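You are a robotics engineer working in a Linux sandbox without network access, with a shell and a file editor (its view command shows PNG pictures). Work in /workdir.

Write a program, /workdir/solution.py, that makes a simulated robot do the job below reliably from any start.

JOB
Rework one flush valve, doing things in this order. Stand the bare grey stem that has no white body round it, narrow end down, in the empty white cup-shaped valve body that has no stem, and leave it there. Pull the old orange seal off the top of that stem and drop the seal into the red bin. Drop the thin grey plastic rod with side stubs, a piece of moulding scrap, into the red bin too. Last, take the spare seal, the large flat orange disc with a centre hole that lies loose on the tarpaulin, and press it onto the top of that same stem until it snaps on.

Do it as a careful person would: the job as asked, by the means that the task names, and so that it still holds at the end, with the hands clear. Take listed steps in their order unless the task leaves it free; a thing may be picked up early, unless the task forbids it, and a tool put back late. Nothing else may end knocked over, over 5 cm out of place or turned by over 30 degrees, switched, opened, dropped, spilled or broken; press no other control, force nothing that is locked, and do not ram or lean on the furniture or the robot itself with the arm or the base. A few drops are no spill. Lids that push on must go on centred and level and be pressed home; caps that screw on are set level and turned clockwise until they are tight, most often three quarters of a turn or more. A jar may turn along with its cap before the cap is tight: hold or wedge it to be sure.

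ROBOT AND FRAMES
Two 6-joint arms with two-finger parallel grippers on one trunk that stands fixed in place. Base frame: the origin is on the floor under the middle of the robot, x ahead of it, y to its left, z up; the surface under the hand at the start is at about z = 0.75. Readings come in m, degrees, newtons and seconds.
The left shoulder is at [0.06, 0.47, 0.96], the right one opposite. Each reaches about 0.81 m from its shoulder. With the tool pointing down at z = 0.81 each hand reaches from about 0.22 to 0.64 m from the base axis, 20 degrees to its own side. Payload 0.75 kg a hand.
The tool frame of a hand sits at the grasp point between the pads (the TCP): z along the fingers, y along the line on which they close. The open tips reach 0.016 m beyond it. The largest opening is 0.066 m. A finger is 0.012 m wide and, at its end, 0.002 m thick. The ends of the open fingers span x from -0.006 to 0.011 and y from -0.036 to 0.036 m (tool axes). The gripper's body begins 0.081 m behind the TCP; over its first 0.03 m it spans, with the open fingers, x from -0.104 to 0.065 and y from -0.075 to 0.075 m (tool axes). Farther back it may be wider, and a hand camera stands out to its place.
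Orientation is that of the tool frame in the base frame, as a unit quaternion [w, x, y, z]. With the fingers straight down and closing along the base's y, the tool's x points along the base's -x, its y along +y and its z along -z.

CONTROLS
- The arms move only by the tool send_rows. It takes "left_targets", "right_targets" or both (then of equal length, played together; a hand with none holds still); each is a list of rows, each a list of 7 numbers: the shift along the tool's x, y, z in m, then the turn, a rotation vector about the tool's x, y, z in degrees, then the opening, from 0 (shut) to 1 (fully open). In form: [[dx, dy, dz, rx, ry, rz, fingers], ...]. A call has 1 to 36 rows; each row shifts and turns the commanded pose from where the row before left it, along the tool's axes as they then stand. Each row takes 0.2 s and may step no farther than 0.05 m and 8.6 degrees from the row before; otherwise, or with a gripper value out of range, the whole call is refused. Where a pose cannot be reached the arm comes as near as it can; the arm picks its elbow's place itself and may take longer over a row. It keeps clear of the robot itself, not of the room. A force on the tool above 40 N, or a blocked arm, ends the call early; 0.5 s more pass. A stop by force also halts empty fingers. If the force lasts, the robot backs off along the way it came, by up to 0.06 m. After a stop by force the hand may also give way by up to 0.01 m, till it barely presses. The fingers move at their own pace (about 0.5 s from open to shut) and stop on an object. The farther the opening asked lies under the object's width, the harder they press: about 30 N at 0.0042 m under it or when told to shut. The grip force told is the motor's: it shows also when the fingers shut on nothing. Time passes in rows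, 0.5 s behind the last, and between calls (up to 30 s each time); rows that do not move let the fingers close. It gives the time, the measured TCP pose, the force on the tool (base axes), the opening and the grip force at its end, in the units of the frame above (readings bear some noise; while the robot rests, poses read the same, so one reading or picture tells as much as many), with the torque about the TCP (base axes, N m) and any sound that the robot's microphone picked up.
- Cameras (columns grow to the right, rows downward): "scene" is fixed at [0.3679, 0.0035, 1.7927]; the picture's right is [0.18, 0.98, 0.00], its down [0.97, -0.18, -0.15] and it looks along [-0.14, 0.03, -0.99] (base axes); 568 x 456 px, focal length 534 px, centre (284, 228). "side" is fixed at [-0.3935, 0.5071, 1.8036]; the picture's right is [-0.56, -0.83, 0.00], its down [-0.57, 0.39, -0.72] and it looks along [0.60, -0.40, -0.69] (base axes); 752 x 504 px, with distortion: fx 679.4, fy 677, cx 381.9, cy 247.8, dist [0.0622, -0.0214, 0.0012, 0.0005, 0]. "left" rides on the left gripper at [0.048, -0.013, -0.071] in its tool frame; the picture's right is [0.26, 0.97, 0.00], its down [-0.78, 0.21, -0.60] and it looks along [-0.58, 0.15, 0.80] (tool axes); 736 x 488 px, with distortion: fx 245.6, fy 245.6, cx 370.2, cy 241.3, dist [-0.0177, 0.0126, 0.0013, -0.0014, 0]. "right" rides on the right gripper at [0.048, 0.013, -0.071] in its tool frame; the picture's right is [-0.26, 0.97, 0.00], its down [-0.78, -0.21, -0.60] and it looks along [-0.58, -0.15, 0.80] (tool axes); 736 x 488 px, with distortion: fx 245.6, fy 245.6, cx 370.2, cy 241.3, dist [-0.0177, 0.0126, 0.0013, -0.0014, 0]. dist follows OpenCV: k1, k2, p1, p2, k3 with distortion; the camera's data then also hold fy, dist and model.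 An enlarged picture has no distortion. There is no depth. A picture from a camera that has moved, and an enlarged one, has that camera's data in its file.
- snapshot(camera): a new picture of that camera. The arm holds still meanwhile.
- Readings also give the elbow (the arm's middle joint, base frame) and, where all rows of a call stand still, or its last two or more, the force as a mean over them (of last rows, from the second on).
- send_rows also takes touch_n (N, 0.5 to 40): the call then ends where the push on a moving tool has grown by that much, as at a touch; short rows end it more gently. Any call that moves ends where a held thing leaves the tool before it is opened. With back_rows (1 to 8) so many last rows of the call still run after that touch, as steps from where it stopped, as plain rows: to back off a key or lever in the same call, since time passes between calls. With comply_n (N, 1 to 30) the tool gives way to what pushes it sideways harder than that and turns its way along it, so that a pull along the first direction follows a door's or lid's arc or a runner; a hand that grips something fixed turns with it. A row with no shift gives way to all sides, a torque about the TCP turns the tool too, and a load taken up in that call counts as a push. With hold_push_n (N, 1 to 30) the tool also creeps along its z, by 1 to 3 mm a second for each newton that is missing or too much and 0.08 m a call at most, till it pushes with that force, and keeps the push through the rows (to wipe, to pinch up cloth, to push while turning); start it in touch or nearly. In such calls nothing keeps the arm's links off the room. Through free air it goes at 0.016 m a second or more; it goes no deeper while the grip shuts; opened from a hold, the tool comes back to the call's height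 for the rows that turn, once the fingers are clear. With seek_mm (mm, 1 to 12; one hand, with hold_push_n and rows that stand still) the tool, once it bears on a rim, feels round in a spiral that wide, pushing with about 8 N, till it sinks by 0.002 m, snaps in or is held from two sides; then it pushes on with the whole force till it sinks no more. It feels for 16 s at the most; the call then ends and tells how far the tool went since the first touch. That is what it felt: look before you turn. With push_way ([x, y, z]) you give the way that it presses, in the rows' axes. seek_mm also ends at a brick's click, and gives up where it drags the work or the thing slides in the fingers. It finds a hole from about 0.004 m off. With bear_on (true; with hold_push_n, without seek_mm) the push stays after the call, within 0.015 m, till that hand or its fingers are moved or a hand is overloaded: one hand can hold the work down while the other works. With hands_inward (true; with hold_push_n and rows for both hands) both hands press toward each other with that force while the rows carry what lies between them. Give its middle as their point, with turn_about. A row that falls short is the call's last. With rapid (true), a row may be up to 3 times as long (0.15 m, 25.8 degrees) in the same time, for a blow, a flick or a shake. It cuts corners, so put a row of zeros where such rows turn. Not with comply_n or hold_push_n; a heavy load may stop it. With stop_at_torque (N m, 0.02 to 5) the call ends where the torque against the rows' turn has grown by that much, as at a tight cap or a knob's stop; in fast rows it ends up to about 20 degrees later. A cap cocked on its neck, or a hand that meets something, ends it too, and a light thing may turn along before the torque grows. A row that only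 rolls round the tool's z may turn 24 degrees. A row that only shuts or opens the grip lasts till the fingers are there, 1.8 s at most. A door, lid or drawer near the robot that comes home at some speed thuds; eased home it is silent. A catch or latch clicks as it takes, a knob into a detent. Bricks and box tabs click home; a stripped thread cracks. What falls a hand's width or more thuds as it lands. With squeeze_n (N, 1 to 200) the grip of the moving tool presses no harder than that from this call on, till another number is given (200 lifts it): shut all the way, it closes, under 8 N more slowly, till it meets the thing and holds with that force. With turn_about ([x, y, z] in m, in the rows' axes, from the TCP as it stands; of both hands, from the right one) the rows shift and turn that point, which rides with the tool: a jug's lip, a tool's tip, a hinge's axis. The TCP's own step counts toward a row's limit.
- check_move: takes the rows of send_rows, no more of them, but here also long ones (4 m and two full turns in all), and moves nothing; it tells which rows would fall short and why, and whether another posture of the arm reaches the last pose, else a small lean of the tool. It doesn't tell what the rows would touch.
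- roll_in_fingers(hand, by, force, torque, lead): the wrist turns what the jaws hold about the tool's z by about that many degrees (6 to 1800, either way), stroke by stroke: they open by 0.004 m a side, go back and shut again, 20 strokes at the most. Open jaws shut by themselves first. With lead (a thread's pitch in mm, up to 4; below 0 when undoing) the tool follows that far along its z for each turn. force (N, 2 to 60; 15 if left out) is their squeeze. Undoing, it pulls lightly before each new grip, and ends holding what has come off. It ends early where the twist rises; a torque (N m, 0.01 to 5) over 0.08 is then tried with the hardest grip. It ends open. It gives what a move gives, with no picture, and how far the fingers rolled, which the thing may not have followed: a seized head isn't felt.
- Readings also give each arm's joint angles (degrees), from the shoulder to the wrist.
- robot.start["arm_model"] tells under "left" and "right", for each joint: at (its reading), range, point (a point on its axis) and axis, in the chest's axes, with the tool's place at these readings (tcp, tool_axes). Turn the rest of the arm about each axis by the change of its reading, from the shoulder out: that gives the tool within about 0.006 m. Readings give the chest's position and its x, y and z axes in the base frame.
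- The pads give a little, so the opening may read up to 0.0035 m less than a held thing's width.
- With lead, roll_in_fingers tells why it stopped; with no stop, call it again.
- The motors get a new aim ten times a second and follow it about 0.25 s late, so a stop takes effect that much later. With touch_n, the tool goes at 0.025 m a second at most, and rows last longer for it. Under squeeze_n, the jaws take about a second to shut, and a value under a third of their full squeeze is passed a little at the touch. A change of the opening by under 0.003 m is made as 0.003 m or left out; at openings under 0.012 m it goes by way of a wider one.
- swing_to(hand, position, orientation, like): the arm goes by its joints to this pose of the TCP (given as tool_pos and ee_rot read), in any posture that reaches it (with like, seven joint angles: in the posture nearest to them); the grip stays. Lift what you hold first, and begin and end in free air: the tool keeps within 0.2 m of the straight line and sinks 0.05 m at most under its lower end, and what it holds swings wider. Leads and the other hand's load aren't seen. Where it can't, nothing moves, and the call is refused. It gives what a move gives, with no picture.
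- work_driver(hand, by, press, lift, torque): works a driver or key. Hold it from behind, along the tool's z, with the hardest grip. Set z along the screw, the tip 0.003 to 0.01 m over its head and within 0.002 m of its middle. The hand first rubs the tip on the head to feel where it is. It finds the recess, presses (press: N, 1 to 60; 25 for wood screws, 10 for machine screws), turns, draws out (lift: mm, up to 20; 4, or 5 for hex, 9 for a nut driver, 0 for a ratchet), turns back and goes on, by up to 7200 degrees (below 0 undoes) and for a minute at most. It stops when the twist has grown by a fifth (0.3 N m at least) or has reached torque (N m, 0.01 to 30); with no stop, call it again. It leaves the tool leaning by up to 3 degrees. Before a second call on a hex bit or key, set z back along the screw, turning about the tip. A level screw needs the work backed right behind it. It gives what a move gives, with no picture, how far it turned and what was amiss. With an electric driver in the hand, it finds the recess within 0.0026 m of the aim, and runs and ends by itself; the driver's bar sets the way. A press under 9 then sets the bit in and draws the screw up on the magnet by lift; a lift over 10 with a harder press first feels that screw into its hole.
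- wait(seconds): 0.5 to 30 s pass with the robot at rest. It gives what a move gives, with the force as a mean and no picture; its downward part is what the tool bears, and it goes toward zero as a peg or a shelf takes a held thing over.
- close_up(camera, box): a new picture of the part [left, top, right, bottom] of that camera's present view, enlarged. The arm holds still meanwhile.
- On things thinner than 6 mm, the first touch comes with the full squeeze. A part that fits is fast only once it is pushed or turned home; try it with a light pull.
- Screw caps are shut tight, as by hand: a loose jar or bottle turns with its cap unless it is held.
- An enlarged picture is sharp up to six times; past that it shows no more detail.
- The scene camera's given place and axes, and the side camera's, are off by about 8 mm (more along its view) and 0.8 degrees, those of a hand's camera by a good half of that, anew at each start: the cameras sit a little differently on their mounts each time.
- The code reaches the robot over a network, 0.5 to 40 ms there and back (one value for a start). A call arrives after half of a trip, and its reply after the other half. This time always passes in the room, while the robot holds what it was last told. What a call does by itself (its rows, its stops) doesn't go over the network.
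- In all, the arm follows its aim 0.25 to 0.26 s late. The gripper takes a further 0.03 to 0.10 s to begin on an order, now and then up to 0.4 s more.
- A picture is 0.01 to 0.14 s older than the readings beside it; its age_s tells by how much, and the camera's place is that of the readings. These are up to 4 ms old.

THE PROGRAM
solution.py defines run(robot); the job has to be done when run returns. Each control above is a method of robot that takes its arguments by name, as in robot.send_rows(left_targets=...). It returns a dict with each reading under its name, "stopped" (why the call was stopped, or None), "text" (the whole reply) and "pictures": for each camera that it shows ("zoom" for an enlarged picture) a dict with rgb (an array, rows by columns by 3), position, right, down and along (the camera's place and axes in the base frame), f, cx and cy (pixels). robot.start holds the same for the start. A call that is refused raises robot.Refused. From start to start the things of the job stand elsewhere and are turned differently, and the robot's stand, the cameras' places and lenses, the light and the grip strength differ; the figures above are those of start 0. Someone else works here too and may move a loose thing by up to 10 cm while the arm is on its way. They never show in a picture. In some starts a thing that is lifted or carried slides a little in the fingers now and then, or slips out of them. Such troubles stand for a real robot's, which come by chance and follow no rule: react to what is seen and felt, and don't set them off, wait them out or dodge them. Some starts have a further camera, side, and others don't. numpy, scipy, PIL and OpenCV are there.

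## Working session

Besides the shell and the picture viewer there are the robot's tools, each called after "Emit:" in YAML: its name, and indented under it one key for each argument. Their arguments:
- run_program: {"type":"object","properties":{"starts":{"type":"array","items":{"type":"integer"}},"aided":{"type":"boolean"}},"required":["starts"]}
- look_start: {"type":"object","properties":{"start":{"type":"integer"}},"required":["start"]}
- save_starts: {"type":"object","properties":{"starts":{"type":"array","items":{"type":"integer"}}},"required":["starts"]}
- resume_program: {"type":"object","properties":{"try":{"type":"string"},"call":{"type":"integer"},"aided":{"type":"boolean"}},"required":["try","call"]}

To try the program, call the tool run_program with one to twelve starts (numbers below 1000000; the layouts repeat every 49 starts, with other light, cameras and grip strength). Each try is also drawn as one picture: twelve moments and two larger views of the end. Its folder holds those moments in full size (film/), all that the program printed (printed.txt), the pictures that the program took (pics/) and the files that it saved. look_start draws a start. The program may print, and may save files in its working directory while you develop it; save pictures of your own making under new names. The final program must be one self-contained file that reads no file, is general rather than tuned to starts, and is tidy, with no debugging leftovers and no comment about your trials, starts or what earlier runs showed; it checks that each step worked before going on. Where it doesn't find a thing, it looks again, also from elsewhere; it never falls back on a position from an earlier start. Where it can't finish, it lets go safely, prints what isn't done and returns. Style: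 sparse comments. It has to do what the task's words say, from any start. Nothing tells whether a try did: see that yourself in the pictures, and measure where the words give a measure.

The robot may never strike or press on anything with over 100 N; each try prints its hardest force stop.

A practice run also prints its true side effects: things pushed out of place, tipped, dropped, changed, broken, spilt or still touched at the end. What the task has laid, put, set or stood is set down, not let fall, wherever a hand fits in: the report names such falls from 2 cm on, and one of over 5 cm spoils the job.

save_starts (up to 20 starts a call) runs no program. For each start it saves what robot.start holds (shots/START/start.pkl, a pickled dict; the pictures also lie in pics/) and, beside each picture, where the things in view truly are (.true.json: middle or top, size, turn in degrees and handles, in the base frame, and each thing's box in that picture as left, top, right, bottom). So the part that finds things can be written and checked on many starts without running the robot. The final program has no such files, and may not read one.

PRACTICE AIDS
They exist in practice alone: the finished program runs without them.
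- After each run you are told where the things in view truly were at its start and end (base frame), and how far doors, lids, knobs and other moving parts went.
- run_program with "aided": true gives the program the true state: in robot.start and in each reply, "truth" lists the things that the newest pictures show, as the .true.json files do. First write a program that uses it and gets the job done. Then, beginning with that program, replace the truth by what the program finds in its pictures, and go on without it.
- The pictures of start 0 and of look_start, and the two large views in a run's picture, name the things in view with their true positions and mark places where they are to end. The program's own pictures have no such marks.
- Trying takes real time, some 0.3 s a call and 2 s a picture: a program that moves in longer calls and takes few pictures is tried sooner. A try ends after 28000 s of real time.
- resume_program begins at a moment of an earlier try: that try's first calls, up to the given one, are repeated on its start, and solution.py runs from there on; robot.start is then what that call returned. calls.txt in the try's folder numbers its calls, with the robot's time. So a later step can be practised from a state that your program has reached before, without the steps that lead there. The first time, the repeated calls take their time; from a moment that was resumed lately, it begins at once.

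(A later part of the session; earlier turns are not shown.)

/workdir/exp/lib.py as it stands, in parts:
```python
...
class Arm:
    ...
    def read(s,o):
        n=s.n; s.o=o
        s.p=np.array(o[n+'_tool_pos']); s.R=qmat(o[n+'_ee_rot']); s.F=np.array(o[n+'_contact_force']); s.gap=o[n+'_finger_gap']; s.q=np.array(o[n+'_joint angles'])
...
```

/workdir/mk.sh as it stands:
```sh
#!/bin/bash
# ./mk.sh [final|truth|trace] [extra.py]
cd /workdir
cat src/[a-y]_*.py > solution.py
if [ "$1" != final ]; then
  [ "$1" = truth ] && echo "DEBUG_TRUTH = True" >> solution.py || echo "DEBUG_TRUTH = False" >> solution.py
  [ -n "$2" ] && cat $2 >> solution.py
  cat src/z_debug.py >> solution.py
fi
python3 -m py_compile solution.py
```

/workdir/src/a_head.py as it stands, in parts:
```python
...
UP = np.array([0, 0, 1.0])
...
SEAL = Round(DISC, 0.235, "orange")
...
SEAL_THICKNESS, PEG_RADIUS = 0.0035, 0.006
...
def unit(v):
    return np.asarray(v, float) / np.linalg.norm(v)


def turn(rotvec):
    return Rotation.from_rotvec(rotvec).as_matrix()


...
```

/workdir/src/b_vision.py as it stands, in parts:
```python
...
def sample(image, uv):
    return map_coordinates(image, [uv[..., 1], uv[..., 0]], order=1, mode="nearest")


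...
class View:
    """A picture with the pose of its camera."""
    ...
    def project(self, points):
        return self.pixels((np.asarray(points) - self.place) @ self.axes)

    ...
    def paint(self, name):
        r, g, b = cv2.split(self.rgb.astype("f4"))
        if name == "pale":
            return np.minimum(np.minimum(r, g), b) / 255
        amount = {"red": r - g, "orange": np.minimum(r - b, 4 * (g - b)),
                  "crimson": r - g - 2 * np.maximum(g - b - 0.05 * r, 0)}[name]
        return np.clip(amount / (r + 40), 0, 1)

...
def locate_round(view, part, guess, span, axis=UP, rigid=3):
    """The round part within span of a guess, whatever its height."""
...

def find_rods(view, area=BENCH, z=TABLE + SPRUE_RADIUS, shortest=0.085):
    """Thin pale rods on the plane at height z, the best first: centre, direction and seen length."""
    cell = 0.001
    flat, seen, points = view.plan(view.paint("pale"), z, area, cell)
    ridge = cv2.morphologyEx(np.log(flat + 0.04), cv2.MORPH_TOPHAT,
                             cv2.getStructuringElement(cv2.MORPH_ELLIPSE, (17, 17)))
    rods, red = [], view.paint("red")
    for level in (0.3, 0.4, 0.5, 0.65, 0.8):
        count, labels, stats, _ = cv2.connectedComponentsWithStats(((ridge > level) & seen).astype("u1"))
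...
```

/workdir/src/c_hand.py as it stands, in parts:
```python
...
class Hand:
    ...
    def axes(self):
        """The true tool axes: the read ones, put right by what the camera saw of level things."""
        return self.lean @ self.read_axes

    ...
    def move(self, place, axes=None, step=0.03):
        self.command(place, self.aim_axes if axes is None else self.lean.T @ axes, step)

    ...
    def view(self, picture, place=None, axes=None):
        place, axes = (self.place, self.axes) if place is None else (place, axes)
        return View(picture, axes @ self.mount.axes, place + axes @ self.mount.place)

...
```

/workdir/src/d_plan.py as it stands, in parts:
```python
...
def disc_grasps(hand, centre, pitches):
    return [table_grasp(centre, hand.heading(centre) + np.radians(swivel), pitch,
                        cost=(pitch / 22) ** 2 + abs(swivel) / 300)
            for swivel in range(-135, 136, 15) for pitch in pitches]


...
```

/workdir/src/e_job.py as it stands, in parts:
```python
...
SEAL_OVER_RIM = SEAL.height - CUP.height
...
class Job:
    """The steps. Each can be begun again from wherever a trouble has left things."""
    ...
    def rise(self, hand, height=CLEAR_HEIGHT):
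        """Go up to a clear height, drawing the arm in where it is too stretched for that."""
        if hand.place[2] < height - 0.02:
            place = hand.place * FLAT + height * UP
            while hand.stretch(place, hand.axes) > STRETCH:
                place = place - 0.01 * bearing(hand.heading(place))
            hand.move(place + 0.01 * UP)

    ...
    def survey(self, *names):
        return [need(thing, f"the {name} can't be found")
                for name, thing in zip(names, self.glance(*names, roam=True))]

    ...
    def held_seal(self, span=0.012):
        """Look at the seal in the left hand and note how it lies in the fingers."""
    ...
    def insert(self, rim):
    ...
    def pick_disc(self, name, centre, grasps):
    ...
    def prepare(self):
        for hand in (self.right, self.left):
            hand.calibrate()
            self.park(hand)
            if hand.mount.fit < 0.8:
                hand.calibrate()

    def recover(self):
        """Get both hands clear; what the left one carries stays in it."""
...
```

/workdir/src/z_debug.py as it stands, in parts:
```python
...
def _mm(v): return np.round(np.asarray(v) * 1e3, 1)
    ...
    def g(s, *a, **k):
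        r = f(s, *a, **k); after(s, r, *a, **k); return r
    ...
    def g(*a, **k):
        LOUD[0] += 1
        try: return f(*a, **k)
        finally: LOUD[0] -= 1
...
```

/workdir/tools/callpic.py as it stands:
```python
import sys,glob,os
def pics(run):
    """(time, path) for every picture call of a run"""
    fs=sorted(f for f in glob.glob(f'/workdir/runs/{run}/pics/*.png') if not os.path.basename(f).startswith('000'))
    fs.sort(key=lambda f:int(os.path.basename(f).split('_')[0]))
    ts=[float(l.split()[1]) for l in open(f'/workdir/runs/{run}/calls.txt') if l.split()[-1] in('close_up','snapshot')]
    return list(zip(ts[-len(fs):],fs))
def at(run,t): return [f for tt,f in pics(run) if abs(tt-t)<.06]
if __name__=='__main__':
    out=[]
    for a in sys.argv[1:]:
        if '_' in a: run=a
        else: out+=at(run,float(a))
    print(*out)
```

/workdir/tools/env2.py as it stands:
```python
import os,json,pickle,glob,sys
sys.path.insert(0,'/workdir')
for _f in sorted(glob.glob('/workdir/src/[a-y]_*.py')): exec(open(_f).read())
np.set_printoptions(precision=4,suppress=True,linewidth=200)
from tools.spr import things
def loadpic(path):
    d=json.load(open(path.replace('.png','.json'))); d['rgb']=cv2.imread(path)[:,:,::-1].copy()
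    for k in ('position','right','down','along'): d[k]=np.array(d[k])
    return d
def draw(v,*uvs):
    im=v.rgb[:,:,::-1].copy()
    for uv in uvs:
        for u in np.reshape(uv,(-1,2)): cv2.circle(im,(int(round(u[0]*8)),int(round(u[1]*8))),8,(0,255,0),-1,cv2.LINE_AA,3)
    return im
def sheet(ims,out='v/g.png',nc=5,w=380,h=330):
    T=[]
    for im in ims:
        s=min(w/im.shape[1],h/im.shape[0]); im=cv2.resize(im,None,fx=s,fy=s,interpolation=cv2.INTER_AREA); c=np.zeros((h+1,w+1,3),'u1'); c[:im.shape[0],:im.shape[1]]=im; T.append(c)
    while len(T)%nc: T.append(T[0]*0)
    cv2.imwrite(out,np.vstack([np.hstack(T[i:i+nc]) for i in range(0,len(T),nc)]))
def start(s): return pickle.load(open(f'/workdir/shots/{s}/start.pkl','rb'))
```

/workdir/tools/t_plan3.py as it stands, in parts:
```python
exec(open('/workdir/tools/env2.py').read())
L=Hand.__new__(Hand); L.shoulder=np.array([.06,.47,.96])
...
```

```bash
cd /workdir && grep -v "nudge\|track\|ease\|vantage" runs/032_start983/trace.txt | sed 's/truth.*spare/truth spare/; s/ rod.*//' | awk '/upside down/{f=1} f' | cut -c1-150 | head -90
```

```text
Trouble: the spare seal sinks home without snapping, so it is upside down.
         truth spare[0.348, 0.223, 1.05]/176
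 606.0 L recovered at call 790 load spare
         truth spare[0.348, 0.223, 1.05]/176
 606.0 L grasp clear 0.041 cost 0.00 gap 0.066 z [ 0.  0. -1.] y [0.2862 0.9582 0.    ] entry [  0.   0. 274.]
 622.8 L bear at [-1.   0.1  0.3] free 6.8 F [-16.9   3.4  14.1] off [-0.4  3.6 -7.6]
 625.6 L fingers 1.0 0.0657 [0.4062 0.3666 0.7663] F [-2.8  0.   1.1]
         truth spare[0.405, 0.367, 0.752]/180
 636.8 L grasp clear 0.035 cost 0.00 gap 0.066 z [-0.5496  0.1642 -0.8192] y [0.2862 0.9582 0.    ] entry [-100.     0.   275.7]
 646.3 L locate SPARE [0.405  0.3643 0.7518] d [ 0.  -2.5 -0.2] n [-0.   2.6] fit 1.00
 651.1 L locate SPARE [0.4047 0.3652 0.7514] d [-0.3  1.  -0.4] n [-0.7 -0.3] fit 1.00
 653.6 L locate SPARE [0.4046 0.3653 0.7513] d [-0.1  0.1 -0.1] n [-0.1  0.1] fit 1.00
 660.3 L bear at [ 1.2 -1.7  0.5] free 5.4 F [-11.6   0.7  10.7] off [-1.3  7.9 -7.2]
 664.7 L fingers 0 0.0555 [0.413  0.3649 0.7653] F [11.1 -3.3  0. ]
 667.1   TEXT call 858 stops so far: 1, the hardest at 40 N
 667.1   TEXT call 858 stopped in row 2 (left hand): the held thing left the tool; the commanded pose is now the measured one
Trouble: the left arm stopped: stopped in row 2 (left hand): the held thing left the tool; the commanded pose is now the measured one.
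         truth spare[0.403, 0.37, 0.752]/180
 680.8 L fingers 1 0.066 [0.3145 0.3634 1.0425] F [-1.8  0.5 -8.7]
         truth spare[0.403, 0.37, 0.752]/180
 680.8 L recovered at call 872 load None
         truth spare[0.403, 0.37, 0.752]/180
 689.2 L glance spare[0.4037 0.3731 0.752 ]
 691.8 L glance bare stem[0.3447 0.2202 0.962 ]
 691.8 L grasp clear 0.046 cost 0.00 gap 0.066 z [ 0.  0. -1.] y [0.2709 0.9626 0.    ] entry [  0.   0. 274.]
 700.2 L locate SPARE [0.4048 0.3692 0.7535] d [ 1.1 -3.9  1.5] n [ 0.6 -1.7] fit 1.00
 704.1 L locate SPARE [0.4038 0.3691 0.7527] d [-1.  -0.1 -0.8] n [-0.3 -0.2] fit 1.00
 706.3 L locate SPARE [0.4033 0.3695 0.7524] d [-0.5  0.4 -0.3] n [-0.2  0.1] fit 1.00
 712.2 L bear at [-1.2  0.6  0.1] free 7.2 F [-7.4  3.3 14.7] off [-1.9 -0.9 -9. ]
 715.2 L fingers 0 0.0558 [0.4031 0.3699 0.7666] F [ 3.1 -0.5  0.4]
         truth spare[0.408, 0.373, 1.025]/179
 727.5 L locate SEAL [0.4077 0.3722 1.065 ] d [-0.1  0.5 -0.2] n [-1.7  0.3] fit 0.92
 729.7 L locate FLANGE [0.3519 0.2211 0.9635] d [ 4.9 -0.9 -0.3] n [ 1.1 -0. ] fit 0.83
 729.7 L locate SEAL [0.3666 0.1858 1.0612] d [ 0.  -0.1 -0. ] n [-1.4  0. ] fit 0.91
 733.0 L locate FLANGE [0.3513 0.2215 0.9632] d [-0.5  0.4 -0.4] n [-0.4 -0.2] fit 0.88
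 736.1 L locate FLANGE [0.3486 0.2212 0.9636] d [-2.8 -0.2  0.4] n [0. 0.] fit 0.54
 738.6 L locate SEAL [0.348  0.2212 0.9977] d [ 0.  0. -0.] n [-0.2  0. ] fit 0.91
          peg [ 0.5 -1.3 -9.3]
 740.9 L locate SEAL [0.348  0.2195 0.9957] d [-0.  0.  0.] n [-0.5  0.3] fit 0.91
          peg [ 0.5  0.8 -7.3]
 745.4 L bear at [1.  0.2 0.9] free 4.2 F [ 1.5 -0.9  7.3] off [ 0.6 -0.6 -7.2]
 745.4 L locate SEAL [0.3495 0.2204 0.9925] d [ 0. -0. -0.] n [-0.1  0.3] fit 0.92
          peg [-1.5  0.1 -3.2]
 746.3 L locate SEAL [0.3492 0.2205 0.9923] d [-0.  0.  0.] n [-0.   0.3] fit 0.90
 748.6 L locate SEAL [0.3475 0.2199 0.9964] d [ 0. -0. -0.] n [ 0.3 -0.2] fit 0.89
          peg [ 0.5  0.3 -7.1]
 750.9 L bear at [ 2.9 -2.4  1.1] free 4 F [ 3.4 -4.1  7.6] off [ 0.5 -0.2 -5. ]
 750.9 L locate SEAL [0.3505 0.2176 0.9936] d [0. 0. 0.] n [-0.6  0.5] fit 0.90
          peg [-2.8  3.3 -3.2]
 751.8 L locate SEAL [0.3503 0.2178 0.9934] d [ 0.  0. -0.] n [-0.5  0.5] fit 0.91
 759.1 L locate SEAL [0.3472 0.2206 0.9966] d [-0. -0. -0.] n [-0.2  0.3] fit 0.90
          peg [ 0.   0.  -6.2]
 763.7 L bear at [ 0.4 -0.2 -2.9] free 4 F [10.7 -9.1  7.9] off [-0.5  1.1  0.1]
 763.7 L locate SEAL [0.3468 0.2213 0.9907] d [-0. -0. -0.] n [-0.4  0.3] fit 0.91
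 774.6 L locate SEAL [0.345  0.224  0.9892] d [-0.2  0.2  1.9] n [-14.8  13.3] fit 0.92
 780.2 L locate SEAL [0.346  0.2217 0.9972] d [-0.   0.  -0.1] n [ 0.2 -0.2] fit 0.90
          peg [ 1.5 -1.6 -6.9]
 781.9 L bear at [ 0.7 -0.6  2.4] free 4 F [ 4.9 -4.   7.1] off [ 1.  -0.5 -5.7]
 781.9 L locate SEAL [0.3473 0.2206 0.996 ] d [ 0.  0. -0.] n [-0.1  0. ] fit 0.90
          peg [-0.5 -0.3 -3.2]
 792.3 L locate SEAL [0.3462 0.2229 0.9892] d [0.  0.1 1. ] n [-5.7  5.3] fit 0.91
 795.3 L locate SEAL [0.3464 0.2215 0.9992] d [-0.1  0.1 -0.1] n [-0.4  0.3] fit 0.93
          peg [ 0.5 -0.2 -6.5]
 798.4 L bear at [-0.  -0.7 -1.1] free 4 F [ 5.1 -3.6  7.4] off [ 0.7 -0.7 -5.5]
 798.4 L locate SEAL [0.346  0.2214 0.9948] d [ 0. -0.  0.] n [ 0.1 -0. ] fit 0.94
          peg [ 6.8 -0.  -2.1]
 799.2 L locate SEAL [0.3459 0.2215 0.9947] d [-0.  0.  0.] n [ 0.1 -0. ] fit 0.92
 800.8 L locate SEAL [0.3477 0.2221 0.9986] d [ 0.  0. -0.] n [ 0.3 -0.1] fit 0.92
          peg None
Trouble: the peg is not seen under the seal.
         truth spare[0.347, 0.225, 1.059]/177
 802.0 L recovered at call 1038 load spare
         truth spare[0.347, 0.225, 1.059]/177
 804.2 L glance bare stem[0.3447 0.22   0.962 ]
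 804.2 L locate SEAL [0.3086 0.4333 1.1323] d [-0.  -0.1  0.2] n [-29.1   4.9] fit 0.93
 807.3 L locate FLANGE [0.3463 0.2139 0.9685] d [-2.3 -7.4  4.9] n [ 2.1 -0.9] fit 0.58
 807.3 L locate SEAL [0.3133 0.3135 1.0608] d [-0.1 -0.  -0.2] n [-3.9  0.9] fit 0.95
 810.6 L locate FLANGE [0.347  0.217  0.9638] d [ 0.7  3.2 -4.7] n [-0.2  1.4] fit 0.57
 816.6 L locate FLANGE [0.3516 0.2213 0.9617] d [ 4.6  4.2 -2.1] n [0. 0.] fit 0.61
 824.3 L locate SEAL [0.3514 0.2211 0.9969] d [0.1 0.1 0. ] n [-0.3  1. ] fit 0.90
          peg None
Trouble: the peg is not seen under the seal.
         truth spare[0.35, 0.224, 1.056]/178
 825.5 L recovered at call 1069 load spare
         truth spare[0.35, 0.224, 1.057]/178
 827.8   TEXT call 1071 heard: thud
 827.8   TEXT call 1071 stops so far: 1, the hardest at 40 N
 827.8   TEXT call 1071 stopped in row 6 (left hand): the held thing left the tool; the commanded pose is now the measured one
Trouble: the left arm stopped: stopped in row 6 (left hand): the held thing left the tool; the commanded pose is now the measured one.
 829.5 L fingers 1 0.066 [0.3254 0.3577 1.1165] F [-0.3 -0.7 -1.6]
```

```bash
cd /workdir && for r in runs/030_* runs/028_*; do echo -n "$r: "; awk '/fingers 0/{n++} n==1 && /locate SEAL/{print; exit}' $r/trace.txt | cut -c1-120; done; grep -v "nudge\|track\|ease\|vantage" runs/032_start983/trace.txt | sed 's/truth.*spare/truth spare/; s/ rod.*//' | awk '$1>829{f=1} f' | cut -c1-130 | grep -v "peg\|truth" | tail -22;  grep "truth" runs/032_start983/trace.txt | sed 's/truth.*spare/truth spare/; s/ rod.*//' | tail -5
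```

```text
runs/030_start1000: runs/030_start981: runs/030_start983: runs/030_start984: runs/030_start988: runs/030_start996: runs/028_start1: runs/028_start2: runs/028_start3: runs/028_start4: runs/028_start6: runs/028_start8:  856.2 L bear at [-1.1  0.8  0.3] free 7.3 F [-5.9  2.9 14.9] off [-0.9 -0.4 -5.7]
 858.5 L fingers 0 0.0564 [0.3265 0.3354 0.7668] F [-2.7  1.1  0.3]
 872.8 L locate SEAL [0.3239 0.3293 1.0672] d [-1.6  0.8 -0.1] n [-0.5 -0.8] fit 0.97
 877.2 L locate FLANGE [0.3511 0.2229 0.9634] d [-0.4  1.6  1.7] n [1.5 0.3] fit 0.91
 877.2 L locate SEAL [0.3788 0.1754 1.0577] d [ 0.  -0.1 -0. ] n [-1.4 -0.6] fit 0.95
 882.3 L locate FLANGE [0.3477 0.2221 0.9634] d [-3.4 -0.8 -0. ] n [ 0.1 -1. ] fit 0.73
 885.9 L locate FLANGE [0.3491 0.2203 0.9633] d [ 1.4 -1.8 -0.1] n [0. 0.] fit 0.44
 887.9 L locate SEAL [0.3486 0.2204 0.9983] d [-0.  0. -0.] n [-0.1 -0.1] fit 0.93
 891.6 L locate SEAL [0.3538 0.218  0.9941] d [ 0.  0. -0.] n [-0.2  0.2] fit 0.93
 894.0 L bear at [ 2.9 -1.5 -1.3] free 4 F [ 12.9 -10.2  14. ] off [-2.9  0.6 -3.4]
 894.0 L locate SEAL [0.3504 0.2174 0.99  ] d [-0. -0.  0.] n [-0.   0.1] fit 0.93
 894.9 L locate SEAL [0.3486 0.2185 0.9903] d [-0. -0.  0.] n [ 0.3 -0.3] fit 0.93
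 898.5 L locate SEAL [0.3463 0.2192 0.9937] d [ 0.  0. -0.] n [0.  0.1] fit 0.93
 906.7 L bear at [-0.3 -1.  -3. ] free 4.5 F [-0.2 -0.6  8.3] off [-0.4  0.5 -7.3]
 906.7 L locate SEAL [0.3476 0.2189 0.987 ] d [-0. -0.  0.] n [-0.1  0.1] fit 0.93
 909.6   TEXT call 1176 heard: snap
 911.9 L fingers 1 0.066 [0.349  0.2178 0.9991] F [ 2.  -2.5  6.4]
 915.7 L let go
 917.7 L locate SEAL [0.3484 0.2207 0.9861] d [-0.7  0.4 -0.2] n [-0.3  0.6] fit 1.00
 917.7 L locate CUP [0.3476 0.2203 0.8704] d [-0.8 -0.3  1.3] n [0. 0.] fit 0.59
== fit_spare done at call 1188, 918 s
Done.
         truth spare[0.35, 0.224, 1.057]/178
         truth spare[0.327, 0.333, 0.752]/0
         truth spare[0.327, 0.333, 0.752]/0
         truth spare[0.324, 0.331, 1.025]/1
         truth spare[0.35, 0.222, 0.985]/0
```

```bash
cd /workdir && for r in runs/030_*; do echo "$r: "; grep -a -n "L fingers 0 \|locate SEAL " $r/trace.txt | awk '/L fingers 0/{n++; print; next} n==1 && c<1{print; c++}' | head -2 | cut -c1-130; done; echo; for r in runs/030_start{981,983,988,996,1000} runs/032*; do echo $r; awk '/bin_sprue done/{f=1} f||FILENAME~/032/' $r/trace.txt | grep "locate SEAL \|fingers 0 \|thud" | awk '/fingers|thud/{print substr($0,1,60); next} {s=$0; sub(/.* d \[/,"",s); sub(/\].*/,"",s); split(s,a," "); if (a[1]^2+a[2]^2+a[3]^2>0.5) print substr($0,1,120)}' | head -14; done
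```

```text
runs/030_start1000: 
18:  35.8 L fingers 0 0.0547 [0.4786 0.0209 0.9879] F [-13.7  17.1  -0.3]
20:  45.9 L locate SEAL [0.3932 0.168  1.1361] d [ 0.6 -0.6 -0.3] n [-0.4  0.1] fit 0.81
runs/030_start981: 
21:  32.8 L fingers 0 0.054 [0.4315 0.1257 0.9849] F [-2.1  2.4  3.9]
23:  40.4 L locate SEAL [0.3462 0.2713 1.1353] d [ 0.7  0.1 -0.3] n [ 0.2 -0.5] fit 0.82
runs/030_start983: 
21:  30.6 L fingers 0 0.0549 [0.4318 0.0763 0.9882] F [ 4.7 -3.9  9.3]
23:  39.0 L locate SEAL [0.3424 0.2207 1.1346] d [ 1.2 -1.1 -0.2] n [-0.2 -0.2] fit 0.84
runs/030_start984: 
18:  33.8 L fingers 0 0.0542 [0.4375 0.1269 0.9833] F [ 0.3 -0.3  6.9]
20:  42.0 L locate SEAL [0.3526 0.2756 1.1353] d [0.2 0.3 0.1] n [0.2 0.1] fit 0.89
runs/030_start988: 
18:  31.0 L fingers 0 0.0541 [0.5357 0.0827 0.9866] F [-11.1   6.9   0.1]
20:  42.1 L locate SEAL [0.4416 0.2258 1.1329] d [0.9 0.6 0.7] n [-0.4  0.8] fit 0.80
runs/030_start996: 
18:  29.8 L fingers 0 0.0544 [0.5315 0.0751 0.9861] F [-15.5  14.2  -0.2]
20:  40.6 L locate SEAL [0.4421 0.218  1.1321] d [ 1.5  0.1 -0. ] n [0.2 0.2] fit 0.85

runs/030_start981
 336.7 L fingers 0 0.0564 [0.5017 0.2471 0.7664] F [-0.1  1.
 353.0 L locate SEAL [0.3097 0.4315 1.1279] d [-1.4  0.5 -0.1] n [-5.7  0.8] fit 0.96
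 498.8 L locate SEAL [0.3502 0.2684 0.9861] d [ 1.   2.3 -0.8] n [0. 0.] fit 0.64
 505.4 L locate SEAL [0.3504 0.27   0.9863] d [3.1 1.7 0.9] n [1.  1.8] fit 1.00
runs/030_start983
 313.0 L fingers 0 0.0561 [0.5029 0.198  0.767 ] F [-0.7 -0.
 327.5   TEXT call 385 heard: thud, thud
 353.7 L fingers 0 0.0567 [0.2954 0.4323 0.7664] F [-0.2 -0.
 597.0 L locate SEAL [0.3122 0.4294 1.1245] d [0.6 0.1 0.5] n [-11.    4.1] fit 0.92
 825.5 L locate SEAL [0.3537 0.2213 0.9969] d [-0.7  0.7 -0.8] n [ 1.4 -2. ] fit 0.83
runs/030_start988
 408.2 L fingers 0 0.0564 [0.6009 0.2097 0.7681] F [10.1 -3.
 425.3 L locate SEAL [0.3115 0.4306 1.1264] d [-0.1 -1.2 -0.4] n [-24.8   4.6] fit 0.91
runs/030_start996
 369.1 L fingers 0 0.0564 [0.5982 0.1981 0.7668] F [ 2.8 -2.
 384.2 L locate SEAL [0.3078 0.433  1.1272] d [-0.8 -1.   0. ] n [14.9 -2.8] fit 0.97
runs/030_start1000
 262.3 L fingers 0 0.0566 [0.5474 0.1452 0.766 ] F [-5.1  3.
 279.7 L locate SEAL [0.3071 0.4315 1.1266] d [-0.4 -0.9 -0.4] n [ 9.2 -1.3] fit 0.94
 312.1 L locate SEAL [0.4456 0.2253 1.0604] d [ 1.7 -1.6  0.1] n [ 0.3 -0.1] fit 0.94
 321.7   TEXT call 345 heard: thud
runs/032_start983
 352.8 L fingers 0 0.0567 [0.2959 0.4325 0.7663] F [ 3.  -2.
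 364.9 L locate SEAL [0.2945 0.4284 1.0694] d [-1.4  0.4 -0.5] n [-1.2 -0.4] fit 0.97
 560.6 L locate SEAL [0.3461 0.2218 0.9861] d [ 0.  -0.   0.8] n [ 0.2 -0. ] fit 0.93
 664.7 L fingers 0 0.0555 [0.413  0.3649 0.7653] F [11.1 -3.
 715.2 L fingers 0 0.0558 [0.4031 0.3699 0.7666] F [ 3.1 -0.
 774.6 L locate SEAL [0.345  0.224  0.9892] d [-0.2  0.2  1.9] n [-14.8  13.3] fit 0.92
 792.3 L locate SEAL [0.3462 0.2229 0.9892] d [0.  0.1 1. ] n [-5.7  5.3] fit 0.91
 827.8   TEXT call 1071 heard: thud
 858.5 L fingers 0 0.0564 [0.3265 0.3354 0.7668] F [-2.7  1.
 872.8 L locate SEAL [0.3239 0.3293 1.0672] d [-1.6  0.8 -0.1] n [-0.5 -0.8] fit 0.97
 917.7 L locate SEAL [0.3484 0.2207 0.9861] d [-0.7  0.4 -0.2] n [-0.3  0.6] fit 1.00
```

```bash
cd /workdir && cat > /tmp/carry.py <<'EOF'
def run(robot):
    job = Job(robot); h = job.left
    job.prepare()
    b, stem, spare = job.survey("bin", "stem", "spare")
    job.valve = stem.centre - SEAL_OVER_RIM * UP
    for pick in range(2):
        try:
            job.pick_disc("spare", spare.centre, disc_grasps(h, spare.centre, range(-10, 21, 5)))
            job.rise(h, 1.08); job.held_seal(); o0 = job.held.offset; t0 = job.link.readings["time"]
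            for k in range(10):
                p = np.array([[.42, .40, 1.08], [.40, .22, 1.08]][k % 2])
                h.move(p, step=[.03, .03, .012, .012][k % 4]); job.held_seal()
                print(f"CARRY {k} {job.link.readings['time'] - t0:.0f}s", _mm(job.held.offset - o0), np.degrees(job.held.axis[:2]).round(0), h.gap)
            break
        except Trouble as t:
            print("CARRY trouble", str(t)[:90]); job.recover(); job.taken.add("spare")
            spare, = job.survey("spare")
EOF
./mk.sh truth /tmp/carry.py
```

```text
(no output)
```

Emit:
run_program:
  starts: [981,983,984,988,996,1000]
  aided: true

```text
start 981: the program ran to its end; ended at 83 s after 83 calls; force stops 0; side effects: spare seal is still touched; picture: runs/033_start981/film.png
truly, at the start (base frame, m): pull-out valve stem middle [0.43, 0.13, 0.869], turned -90.0 degrees; take-apart flush valve middle [0.35, 0.27, 0.809], turned -90.0 degrees; orange seal middle [0.43, 0.13, 0.985], turned -90.0 degrees; reject bin middle [0.32, -0.12, 0.812], turned 0.0 degrees; plastic sprue middle [0.249, 0.179, 0.753], turned 6.0 degrees; rubber washer middle [0.507, -0.086, 0.778], turned 122.0 degrees; rubber washer middle [0.527, -0.063, 0.79], turned 25.0 degrees; rubber washer middle [0.514, -0.092, 0.778], turned 87.0 degrees; rubber washer middle [0.538, -0.054, 0.789], turned 144.0 degrees; rubber washer middle [0.521, -0.102, 0.779], turned 82.0 degrees; rubber washer middle [0.527, -0.11, 0.779], turned -179.0 degrees; rubber washer middle [0.536, -0.123, 0.778], turned -121.0 degrees; rubber washer middle [0.589, -0.084, 0.806], turned -51.0 degrees; rubber washer middle [0.548, -0.133, 0.776], turned -64.0 degrees; rubber washer middle [0.562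, -0.089, 0.774], turned -118.0 degrees; rubber washer middle [0.577, -0.1, 0.771], turned -98.0 degrees
truly, at the end (base frame, m): pull-out valve stem middle [0.43, 0.13, 0.869], turned -90.0 degrees; take-apart flush valve middle [0.35, 0.27, 0.809], turned -90.0 degrees; orange seal middle [0.43, 0.13, 0.985], turned -90.0 degrees; reject bin middle [0.32, -0.12, 0.812], turned 0.0 degrees; plastic sprue middle [0.249, 0.179, 0.753], turned 6.0 degrees; spare seal middle [0.399, 0.225, 1.065], turned -89.0 degrees; rubber washer middle [0.538, -0.054, 0.789], turned 144.0 degrees; rubber washer middle [0.527, -0.063, 0.79], turned 25.0 degrees; rubber washer middle [0.507, -0.086, 0.778], turned 122.0 degrees
truly, parts that move: valve stem slides from 0 (shut) to -32 (open) mm: 1.5 at the start, 0.4 to 1.5 on the way, 0.4 at the end
CARRY 9 27s [-0.2 -0.   0. ] [1. 0.] 0.0562

start 983: the program ran to its end; ended at 136 s after 140 calls; force stops 0; side effects: spare seal is still touched; picture: runs/033_start983/film.png
truly, at the start (base frame, m): pull-out valve stem middle [0.43, 0.08, 0.869], turned -90.0 degrees; take-apart flush valve middle [0.35, 0.22, 0.809], turned -90.0 degrees; orange seal middle [0.43, 0.08, 0.985], turned -90.0 degrees; reject bin middle [0.32, -0.17, 0.812], turned 0.0 degrees; plastic sprue middle [0.252, 0.022, 0.753], turned -112.0 degrees; rubber washer middle [0.527, -0.113, 0.79], turned 25.0 degrees; rubber washer middle [0.507, -0.136, 0.778], turned 122.0 degrees; rubber washer middle [0.538, -0.104, 0.789], turned 144.0 degrees; rubber washer middle [0.514, -0.142, 0.778], turned 87.0 degrees; rubber washer middle [0.521, -0.152, 0.779], turned 82.0 degrees; rubber washer middle [0.527, -0.16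, 0.779], turned -179.0 degrees; rubber washer middle [0.536, -0.173, 0.778], turned -121.0 degrees; rubber washer middle [0.589, -0.134, 0.806], turned -51.0 degrees; rubber washer middle [0.562, -0.139, 0.774], turned -118.0 degrees; rubber washer middle [0.548, -0.183, 0.776], turned -64.0 degrees; rubber washer middle [0.562, -0.101, 0.753], turned -99.0 degrees
truly, at the end (base frame, m): pull-out valve stem middle [0.43, 0.08, 0.869], turned -90.0 degrees; take-apart flush valve middle [0.35, 0.22, 0.809], turned -90.0 degrees; orange seal middle [0.43, 0.08, 0.985], turned -90.0 degrees; reject bin middle [0.32, -0.17, 0.812], turned 0.0 degrees; plastic sprue middle [0.252, 0.022, 0.753], turned -112.0 degrees; spare seal middle [0.403, 0.222, 1.066], turned 168.0 degrees; valve base middle [0.547, -0.347, 0.784], turned 131.0 degrees
truly, parts that move: valve stem slides from 0 (shut) to -32 (open) mm: 1.5 at the start, 0.4 to 1.5 on the way, 0.4 at the end
CARRY 9 26s [-1.3  0.2 -0. ] [ 2. -0.] 0.0561

start 984: the program ran to its end; ended at 78 s after 79 calls; force stops 0; side effects: spare seal is still touched; picture: runs/033_start984/film.png
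truly, at the start (base frame, m): pull-out valve stem middle [0.43, 0.13, 0.869], turned -90.0 degrees; take-apart flush valve middle [0.35, 0.27, 0.809], turned -90.0 degrees; orange seal middle [0.43, 0.13, 0.985], turned -90.0 degrees; reject bin middle [0.32, -0.12, 0.812], turned 0.0 degrees; plastic sprue middle [0.327, 0.143, 0.753], turned -32.0 degrees; rubber washer middle [0.507, -0.086, 0.778], turned 122.0 degrees; rubber washer middle [0.527, -0.063, 0.79], turned 25.0 degrees; rubber washer middle [0.514, -0.092, 0.778], turned 87.0 degrees; rubber washer middle [0.538, -0.055, 0.789], turned 144.0 degrees; rubber washer middle [0.521, -0.102, 0.779], turned 82.0 degrees; rubber washer middle [0.527, -0.111, 0.779], turned -179.0 degrees; rubber washer middle [0.536, -0.123, 0.778], turned -121.0 degrees; spare seal middle [0.5, 0.25, 0.752], turned -90.0 degrees; rubber washer middle [0.589, -0.084, 0.806], turned -51.0 degrees; rubber washer middle [0.548, -0.133, 0.776], turned -64.0 degrees; rubber washer middle [0.562, -0.089, 0.774], turned -118.0 degrees
truly, at the end (base frame, m): pull-out valve stem middle [0.43, 0.13, 0.869], turned -90.0 degrees; take-apart flush valve middle [0.35, 0.27, 0.809], turned -90.0 degrees; orange seal middle [0.43, 0.13, 0.985], turned -90.0 degrees; reject bin middle [0.32, -0.12, 0.812], turned 0.0 degrees; plastic sprue middle [0.327, 0.143, 0.753], turned -32.0 degrees; spare seal middle [0.39, 0.219, 1.065], turned -94.0 degrees; rubber washer middle [0.538, -0.055, 0.789], turned 144.0 degrees; rubber washer middle [0.527, -0.063, 0.79], turned 25.0 degrees; rubber washer middle [0.507, -0.086, 0.778], turned 122.0 degrees
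truly, parts that move: valve stem slides from 0 (shut) to -32 (open) mm: 1.5 at the start, 0.4 to 1.5 on the way, 0.4 at the end
CARRY 9 27s [-0.1 -0.  -0.1] [1. 1.] 0.0566

start 988: the program ran to its end; ended at 83 s after 80 calls; force stops 0; side effects: spare seal is still touched; picture: runs/033_start988/film.png
truly, at the start (base frame, m): pull-out valve stem middle [0.53, 0.08, 0.869], turned -90.0 degrees; take-apart flush valve middle [0.45, 0.22, 0.809], turned -90.0 degrees; orange seal middle [0.53, 0.08, 0.985], turned -90.0 degrees; reject bin middle [0.42, -0.17, 0.812], turned 0.0 degrees; plastic sprue middle [0.378, 0.021, 0.753], turned -100.0 degrees; spare seal middle [0.6, 0.2, 0.752], turned -90.0 degrees
truly, at the end (base frame, m): pull-out valve stem middle [0.53, 0.08, 0.869], turned -90.0 degrees; take-apart flush valve middle [0.45, 0.22, 0.809], turned -90.0 degrees; orange seal middle [0.53, 0.08, 0.985], turned -90.0 degrees; reject bin middle [0.42, -0.17, 0.812], turned 0.0 degrees; plastic sprue middle [0.378, 0.021, 0.753], turned -100.0 degrees; spare seal middle [0.402, 0.22, 1.066], turned -81.0 degrees
truly, parts that move: valve stem slides from 0 (shut) to -32 (open) mm: 1.5 at the start, 0.4 to 1.5 on the way, 1.5 at the end
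CARRY 9 27s [ 0.1 -0.  -0.2] [-14.   0.] 0.0558

start 996: the program ran to its end; ended at 81 s after 78 calls; force stops 0; side effects: spare seal is still touched; picture: runs/033_start996/film.png
truly, at the start (base frame, m): pull-out valve stem middle [0.53, 0.08, 0.869], turned -90.0 degrees; take-apart flush valve middle [0.45, 0.22, 0.809], turned -90.0 degrees; orange seal middle [0.53, 0.08, 0.985], turned -90.0 degrees; reject bin middle [0.42, -0.17, 0.812], turned 0.0 degrees; plastic sprue middle [0.394, 0.119, 0.753], turned -121.0 degrees; spare seal middle [0.6, 0.2, 0.752], turned -90.0 degrees
truly, at the end (base frame, m): pull-out valve stem middle [0.53, 0.08, 0.869], turned -90.0 degrees; take-apart flush valve middle [0.45, 0.22, 0.809], turned -90.0 degrees; orange seal middle [0.53, 0.08, 0.985], turned -90.0 degrees; reject bin middle [0.42, -0.17, 0.812], turned 0.0 degrees; plastic sprue middle [0.394, 0.119, 0.753], turned -121.0 degrees; spare seal middle [0.395, 0.223, 1.064], turned -90.0 degrees
truly, parts that move: valve stem slides from 0 (shut) to -32 (open) mm: 1.5 at the start, 0.4 to 1.5 on the way, 1.5 at the end
CARRY 9 28s [-0. -0. -0.] [-14.   0.] 0.0564

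start 1000: the program ran to its end; ended at 81 s after 80 calls; force stops 0; side effects: spare seal is still touched; picture: runs/033_start1000/film.png
truly, at the start (base frame, m): pull-out valve stem middle [0.48, 0.03, 0.869], turned -90.0 degrees; take-apart flush valve middle [0.4, 0.17, 0.809], turned -90.0 degrees; orange seal middle [0.48, 0.03, 0.985], turned -90.0 degrees; reject bin middle [0.37, -0.22, 0.812], turned 0.0 degrees; plastic sprue middle [0.378, 0.019, 0.753], turned -91.0 degrees; spare seal middle [0.55, 0.15, 0.752], turned -90.0 degrees; rubber washer middle [0.557, -0.186, 0.778], turned 122.0 degrees; rubber washer middle [0.577, -0.163, 0.79], turned 25.0 degrees; rubber washer middle [0.564, -0.192, 0.778], turned 87.0 degrees; rubber washer middle [0.588, -0.155, 0.789], turned 144.0 degrees
truly, at the end (base frame, m): pull-out valve stem middle [0.48, 0.03, 0.869], turned -90.0 degrees; take-apart flush valve middle [0.4, 0.17, 0.809], turned -90.0 degrees; orange seal middle [0.48, 0.03, 0.985], turned -90.0 degrees; reject bin middle [0.37, -0.22, 0.812], turned 0.0 degrees; plastic sprue middle [0.378, 0.019, 0.753], turned -91.0 degrees; spare seal middle [0.395, 0.227, 1.066], turned -91.0 degrees; finished flush valve middle [0.478, 0.577, 0.809], turned -170.0 degrees; valve stem middle [0.473, 0.571, 0.807], slid to 0.0015 (shut 0.0, open -0.032)
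truly, parts that move: valve stem slides from 0 (shut) to -32 (open) mm: 1.5 at the start, -2.3 to 1.5 on the way, 1.5 at the end
CARRY 9 27s [ 0. -0. -0.] [-4.  0.] 0.0559
```

```bash
cd /workdir && grep "CARRY\|TEXT\|fingers 0 " runs/033_start983/trace.txt | cut -c1-140; grep -h truth runs/033_start983/trace.txt | sed 's/truth.*spare/truth spare/; s/ rod.*//' | tr -d '\n'
```

```text
  44.0 L fingers 0 0.0561 [0.502  0.2002 0.7668] F [10.9 -6.6 -0.3]
CARRY 0 2s [ 0.5 -0.   0.4] [ 1. -0.] 0.0558
CARRY 1 4s [ 0.5 -0.   0.5] [ 1. -0.] 0.0558
CARRY 2 8s [ 0.5 -0.   0.4] [ 1. -0.] 0.0558
CARRY 3 11s [ 0.5 -0.   0.5] [ 1. -0.] 0.0558
  70.8   TEXT call 72 heard: thud
  70.8   TEXT call 72 stopped in row 7 (left hand): the held thing left the tool; the commanded pose is now the measured one
CARRY trouble the left arm stopped: stopped in row 7 (left hand): the held thing left the tool; the comm
  97.5 L fingers 0 0.0567 [0.3977 0.4093 0.7669] F [-4.9  0.2  0.8]
CARRY 0 1s [-0.  0. -0.] [ 2. -0.] 0.0567
CARRY 1 3s [-0.  0. -0.] [ 2. -0.] 0.0567
CARRY 2 7s [ 0.  0. -0.] [ 2. -0.] 0.0567
CARRY 3 10s [-0.1  0.  -0. ] [ 2. -0.] 0.0567
CARRY 4 12s [-0.  0. -0.] [ 2. -0.] 0.0567
CARRY 5 14s [-0.1  0.  -0. ] [ 2. -0.] 0.0567
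CARRY 6 18s [-0.  0. -0.] [ 2. -0.] 0.0567
CARRY 7 22s [-0.1  0.  -0. ] [ 2. -0.] 0.0567
CARRY 8 24s [-1.2  0.2 -0. ] [2. 0.] 0.0561
CARRY 9 26s [-1.3  0.2 -0. ] [ 2. -0.] 0.0561
         truth spare[0.473, 0.242, 1.026]/0         truth spare[0.401, 0.407, 1.025]/179
```

```bash
cd /workdir && python3 - <<'EOF'
import cv2,numpy as np,sys
sys.path.insert(0,'tools')
from callpic import at
L=[('030_start983',388.2),('030_start983',430.1),('030_start981',381.3),('030_start981',398.5),('030_start981',421.4),('032_start983',763.7),('032_start983',781.9),('032_start983',798.4),('032_start983',894.0),('032_start983',906.7)]
ims=[]
for r,t in L:
    f=at(r,t)[0]; im=cv2.imread(f); h,w=im.shape[:2]; c=im[h//2-75:h//2+105,w//2-100:w//2+100]
    c=cv2.resize(c,None,fx=1.5,fy=1.5); cv2.putText(c,f'{r[-3:]} {t}',(5,15),0,.5,(0,0,0),1); ims.append(c)
cv2.imwrite('v/g.png',np.vstack([np.hstack(ims[:5]),np.hstack(ims[5:])])); print(im.shape)
EOF
```

```text
Traceback (most recent call last):
  File "<stdin>", line 7, in <module>
IndexError: list index out of range
```

View /workdir/v/g.png

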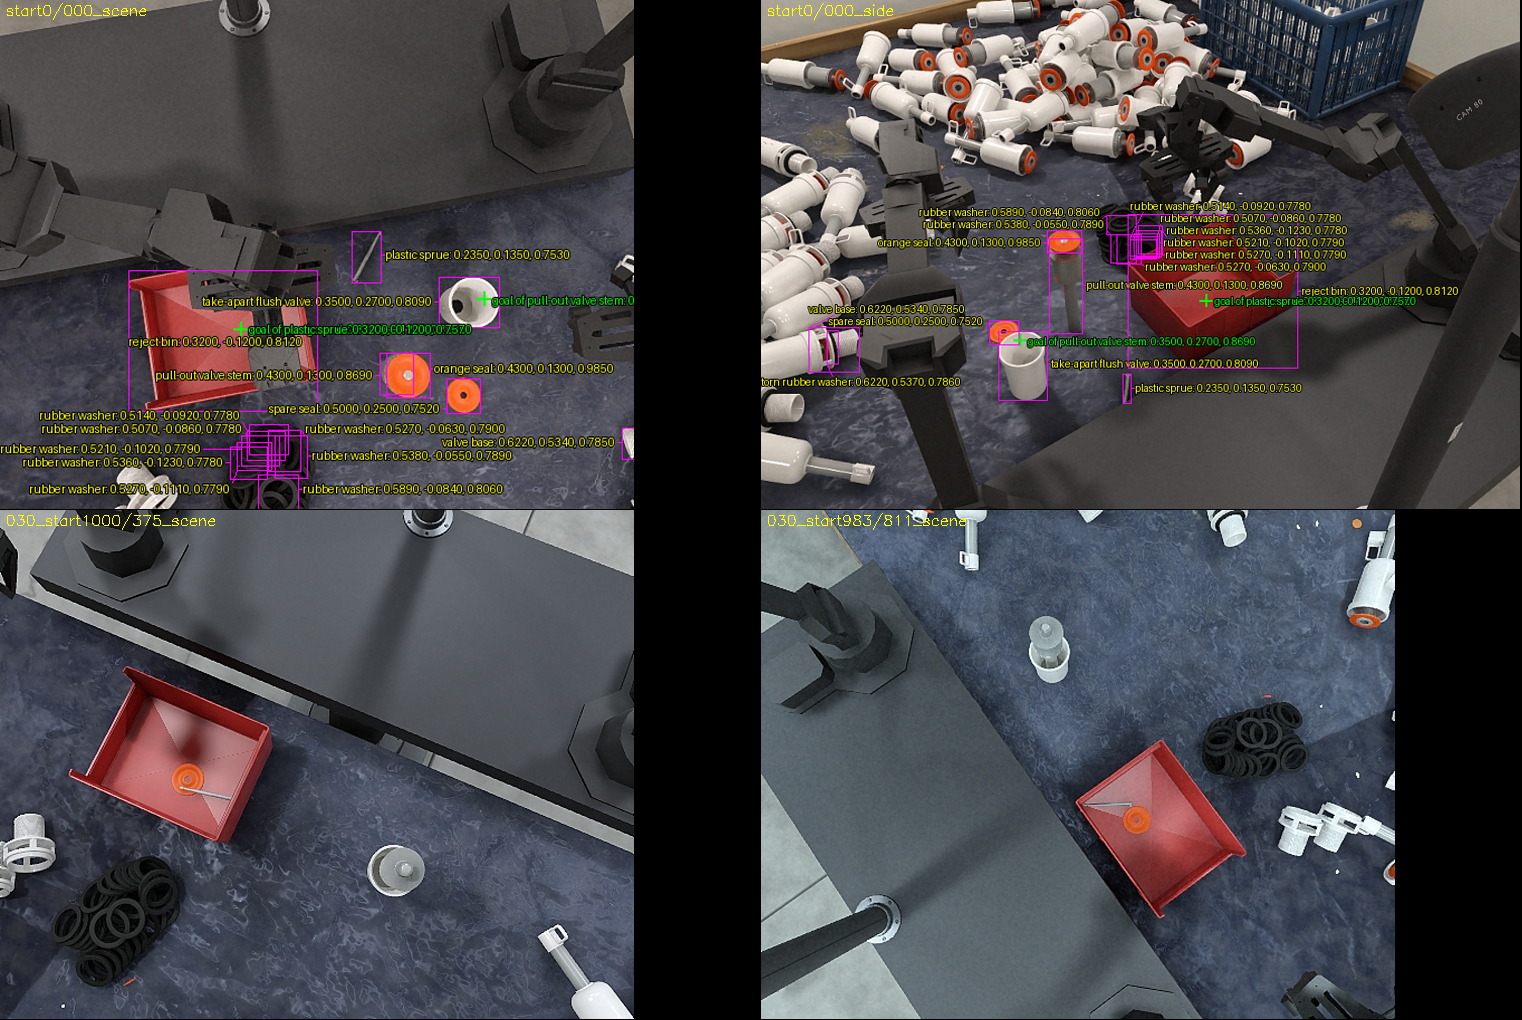

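```bash
cd /workdir && cat >> tools/callpic.py <<'EOF'
def near(run,t):
    return min(pics(run),key=lambda p:abs(p[0]-t)+(0 if 'zoom' in p[1] else 5))[1]
EOF
cat > /tmp/holes.py <<'EOF'
import cv2,numpy as np,sys
sys.path.insert(0,'/workdir/tools')
from callpic import near
L=[('030_start983',388.2),('030_start983',430.1),('030_start981',381.3),('030_start981',398.5),('030_start981',421.4),('032_start983',763.7),('032_start983',781.9),('032_start983',798.4),('032_start983',894.0),('032_start983',906.7)]
ims=[]
for r,t in L:
    f=near(r,t); im=cv2.imread(f); h,w=im.shape[:2]; c=im[h//2-100:h//2+80,w//2-100:w//2+100]
    c=cv2.resize(c,None,fx=1.25,fy=1.25); cv2.putText(c,f'{r[-3:]} {t}',(5,15),0,.5,(0,0,0),1); ims.append(c)
cv2.imwrite('v/g.png',np.vstack([np.hstack(ims[:5]),np.hstack(ims[5:])])); print(im.shape)
EOF
python3 /tmp/holes.py
```

```text
(486, 736, 3)
```

View /workdir/v/g.png

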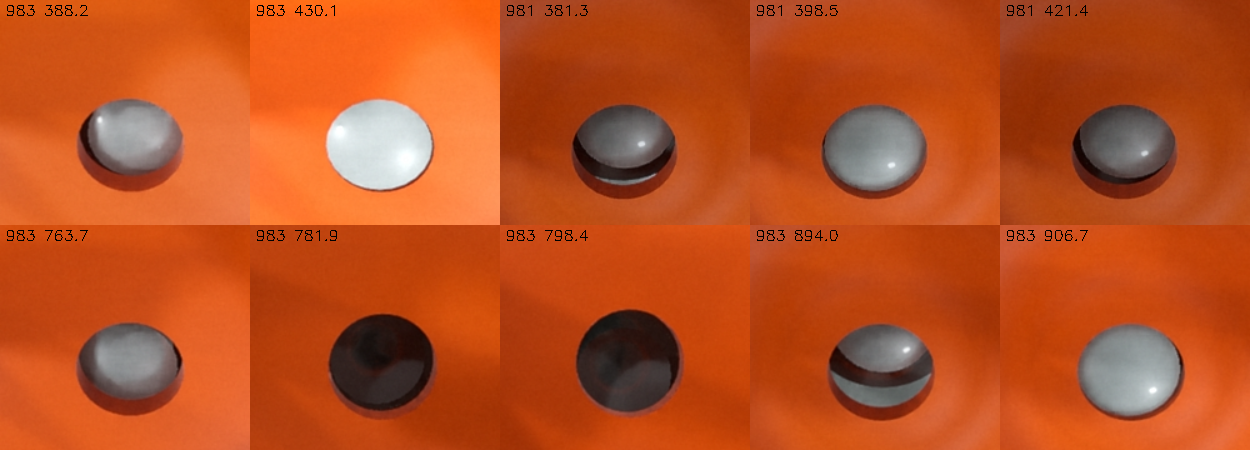

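```bash
cd /workdir && python3 - <<'EOF'
from tools.ed import *
sub(V,"def find_rods(",'''def has_sunk(seal):
    """Whether the peg has come up through the seal's hole, and so hides the hole's far wall."""
    away = unit(np.cross(seal.axis, np.cross(seal.centre - seal.view.place, seal.axis)))
    wall = [seal.centre + PEG_RADIUS * turn(a * seal.axis) @ away for a in np.linspace(-0.6, 0.6, 15)]
    return np.median(sample(seal.view.paint("red"), seal.view.project(wall))) < 0.25


def find_rods(''')
EOF
cat > /tmp/t2.py <<'EOF'
exec(open('/workdir/tools/env2.py').read())
sys.path.insert(0,'/workdir/tools')
from callpic import near
import re
for r in ('030_start981','030_start983','032_start983'):
    L=open(f'runs/{r}/trace.txt').read().split('\n'); out=[]
    for i,l in enumerate(L):
        if 'L bear' in l and 'locate SEAL' in L[i+1] and float(l.split()[0])>340 and len(out)<22:
            t=float(l.split()[0]); c=np.array(re.findall(r'[-\d.]+',L[i+1].split('SEAL')[1])[:3],float)
            v=View(loadpic(near(r,t))); g=v.place+v.axes[:,2]*0.096
            s=locate_round(v,SEAL,g,.012,UP,0); s.view=v
            away = unit(np.cross(s.axis, np.cross(s.centre - v.place, s.axis)))
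            vals=[np.median(sample(v.paint('red'),v.project([s.centre-dz*s.axis+PEG_RADIUS*turn(a*s.axis)@away for a in np.linspace(-.6,.6,15)]))) for dz in (0,.0006)]
            out.append(f'{c[2]*1e3:.1f}:{vals[0]:.2f}/{vals[1]:.2f}')
    print(r,*out)
EOF
python3 /tmp/t2.py
```

```text
030_start981 990.2:0.52/0.52 990.2:0.52/0.51 987.2:0.24/0.07 990.0:0.52/0.51 989.6:0.51/0.50 989.9:0.54/0.53 990.3:0.54/0.53 991.1:0.54/0.54 991.9:0.53/0.53
030_start983 990.3:0.53/0.53 990.4:0.54/0.53 986.3:0.00/0.00 986.0:0.00/0.00 986.3:0.00/0.00 990.7:0.55/0.55 986.3:0.00/0.00 990.9:0.56/0.56 986.5:0.00/0.00 986.2:0.00/0.00 990.7:0.57/0.57 991.1:0.56/0.55 990.8:0.52/0.52 990.7:0.55/0.55 985.7:0.00/0.00 985.8:0.00/0.00 985.9:0.00/0.00 990.5:0.56/0.56 987.7:0.51/0.31 990.5:0.56/0.56 986.0:0.00/0.00 986.3:0.00/0.00
032_start983 990.5:0.53/0.53 990.4:0.55/0.55 985.8:0.00/0.00 990.6:0.54/0.53 986.7:0.00/0.00 986.2:0.00/0.00 986.2:0.00/0.00 990.5:0.56/0.55 990.8:0.55/0.55 990.7:0.53/0.54 987.2:0.00/0.00 991.5:0.54/0.54 992.5:0.55/0.54 993.6:0.55/0.55 990.7:0.52/0.52 996.0:0.50/0.46 994.8:0.39/0.36 990.0:0.54/0.52 987.0:0.02/0.00
```

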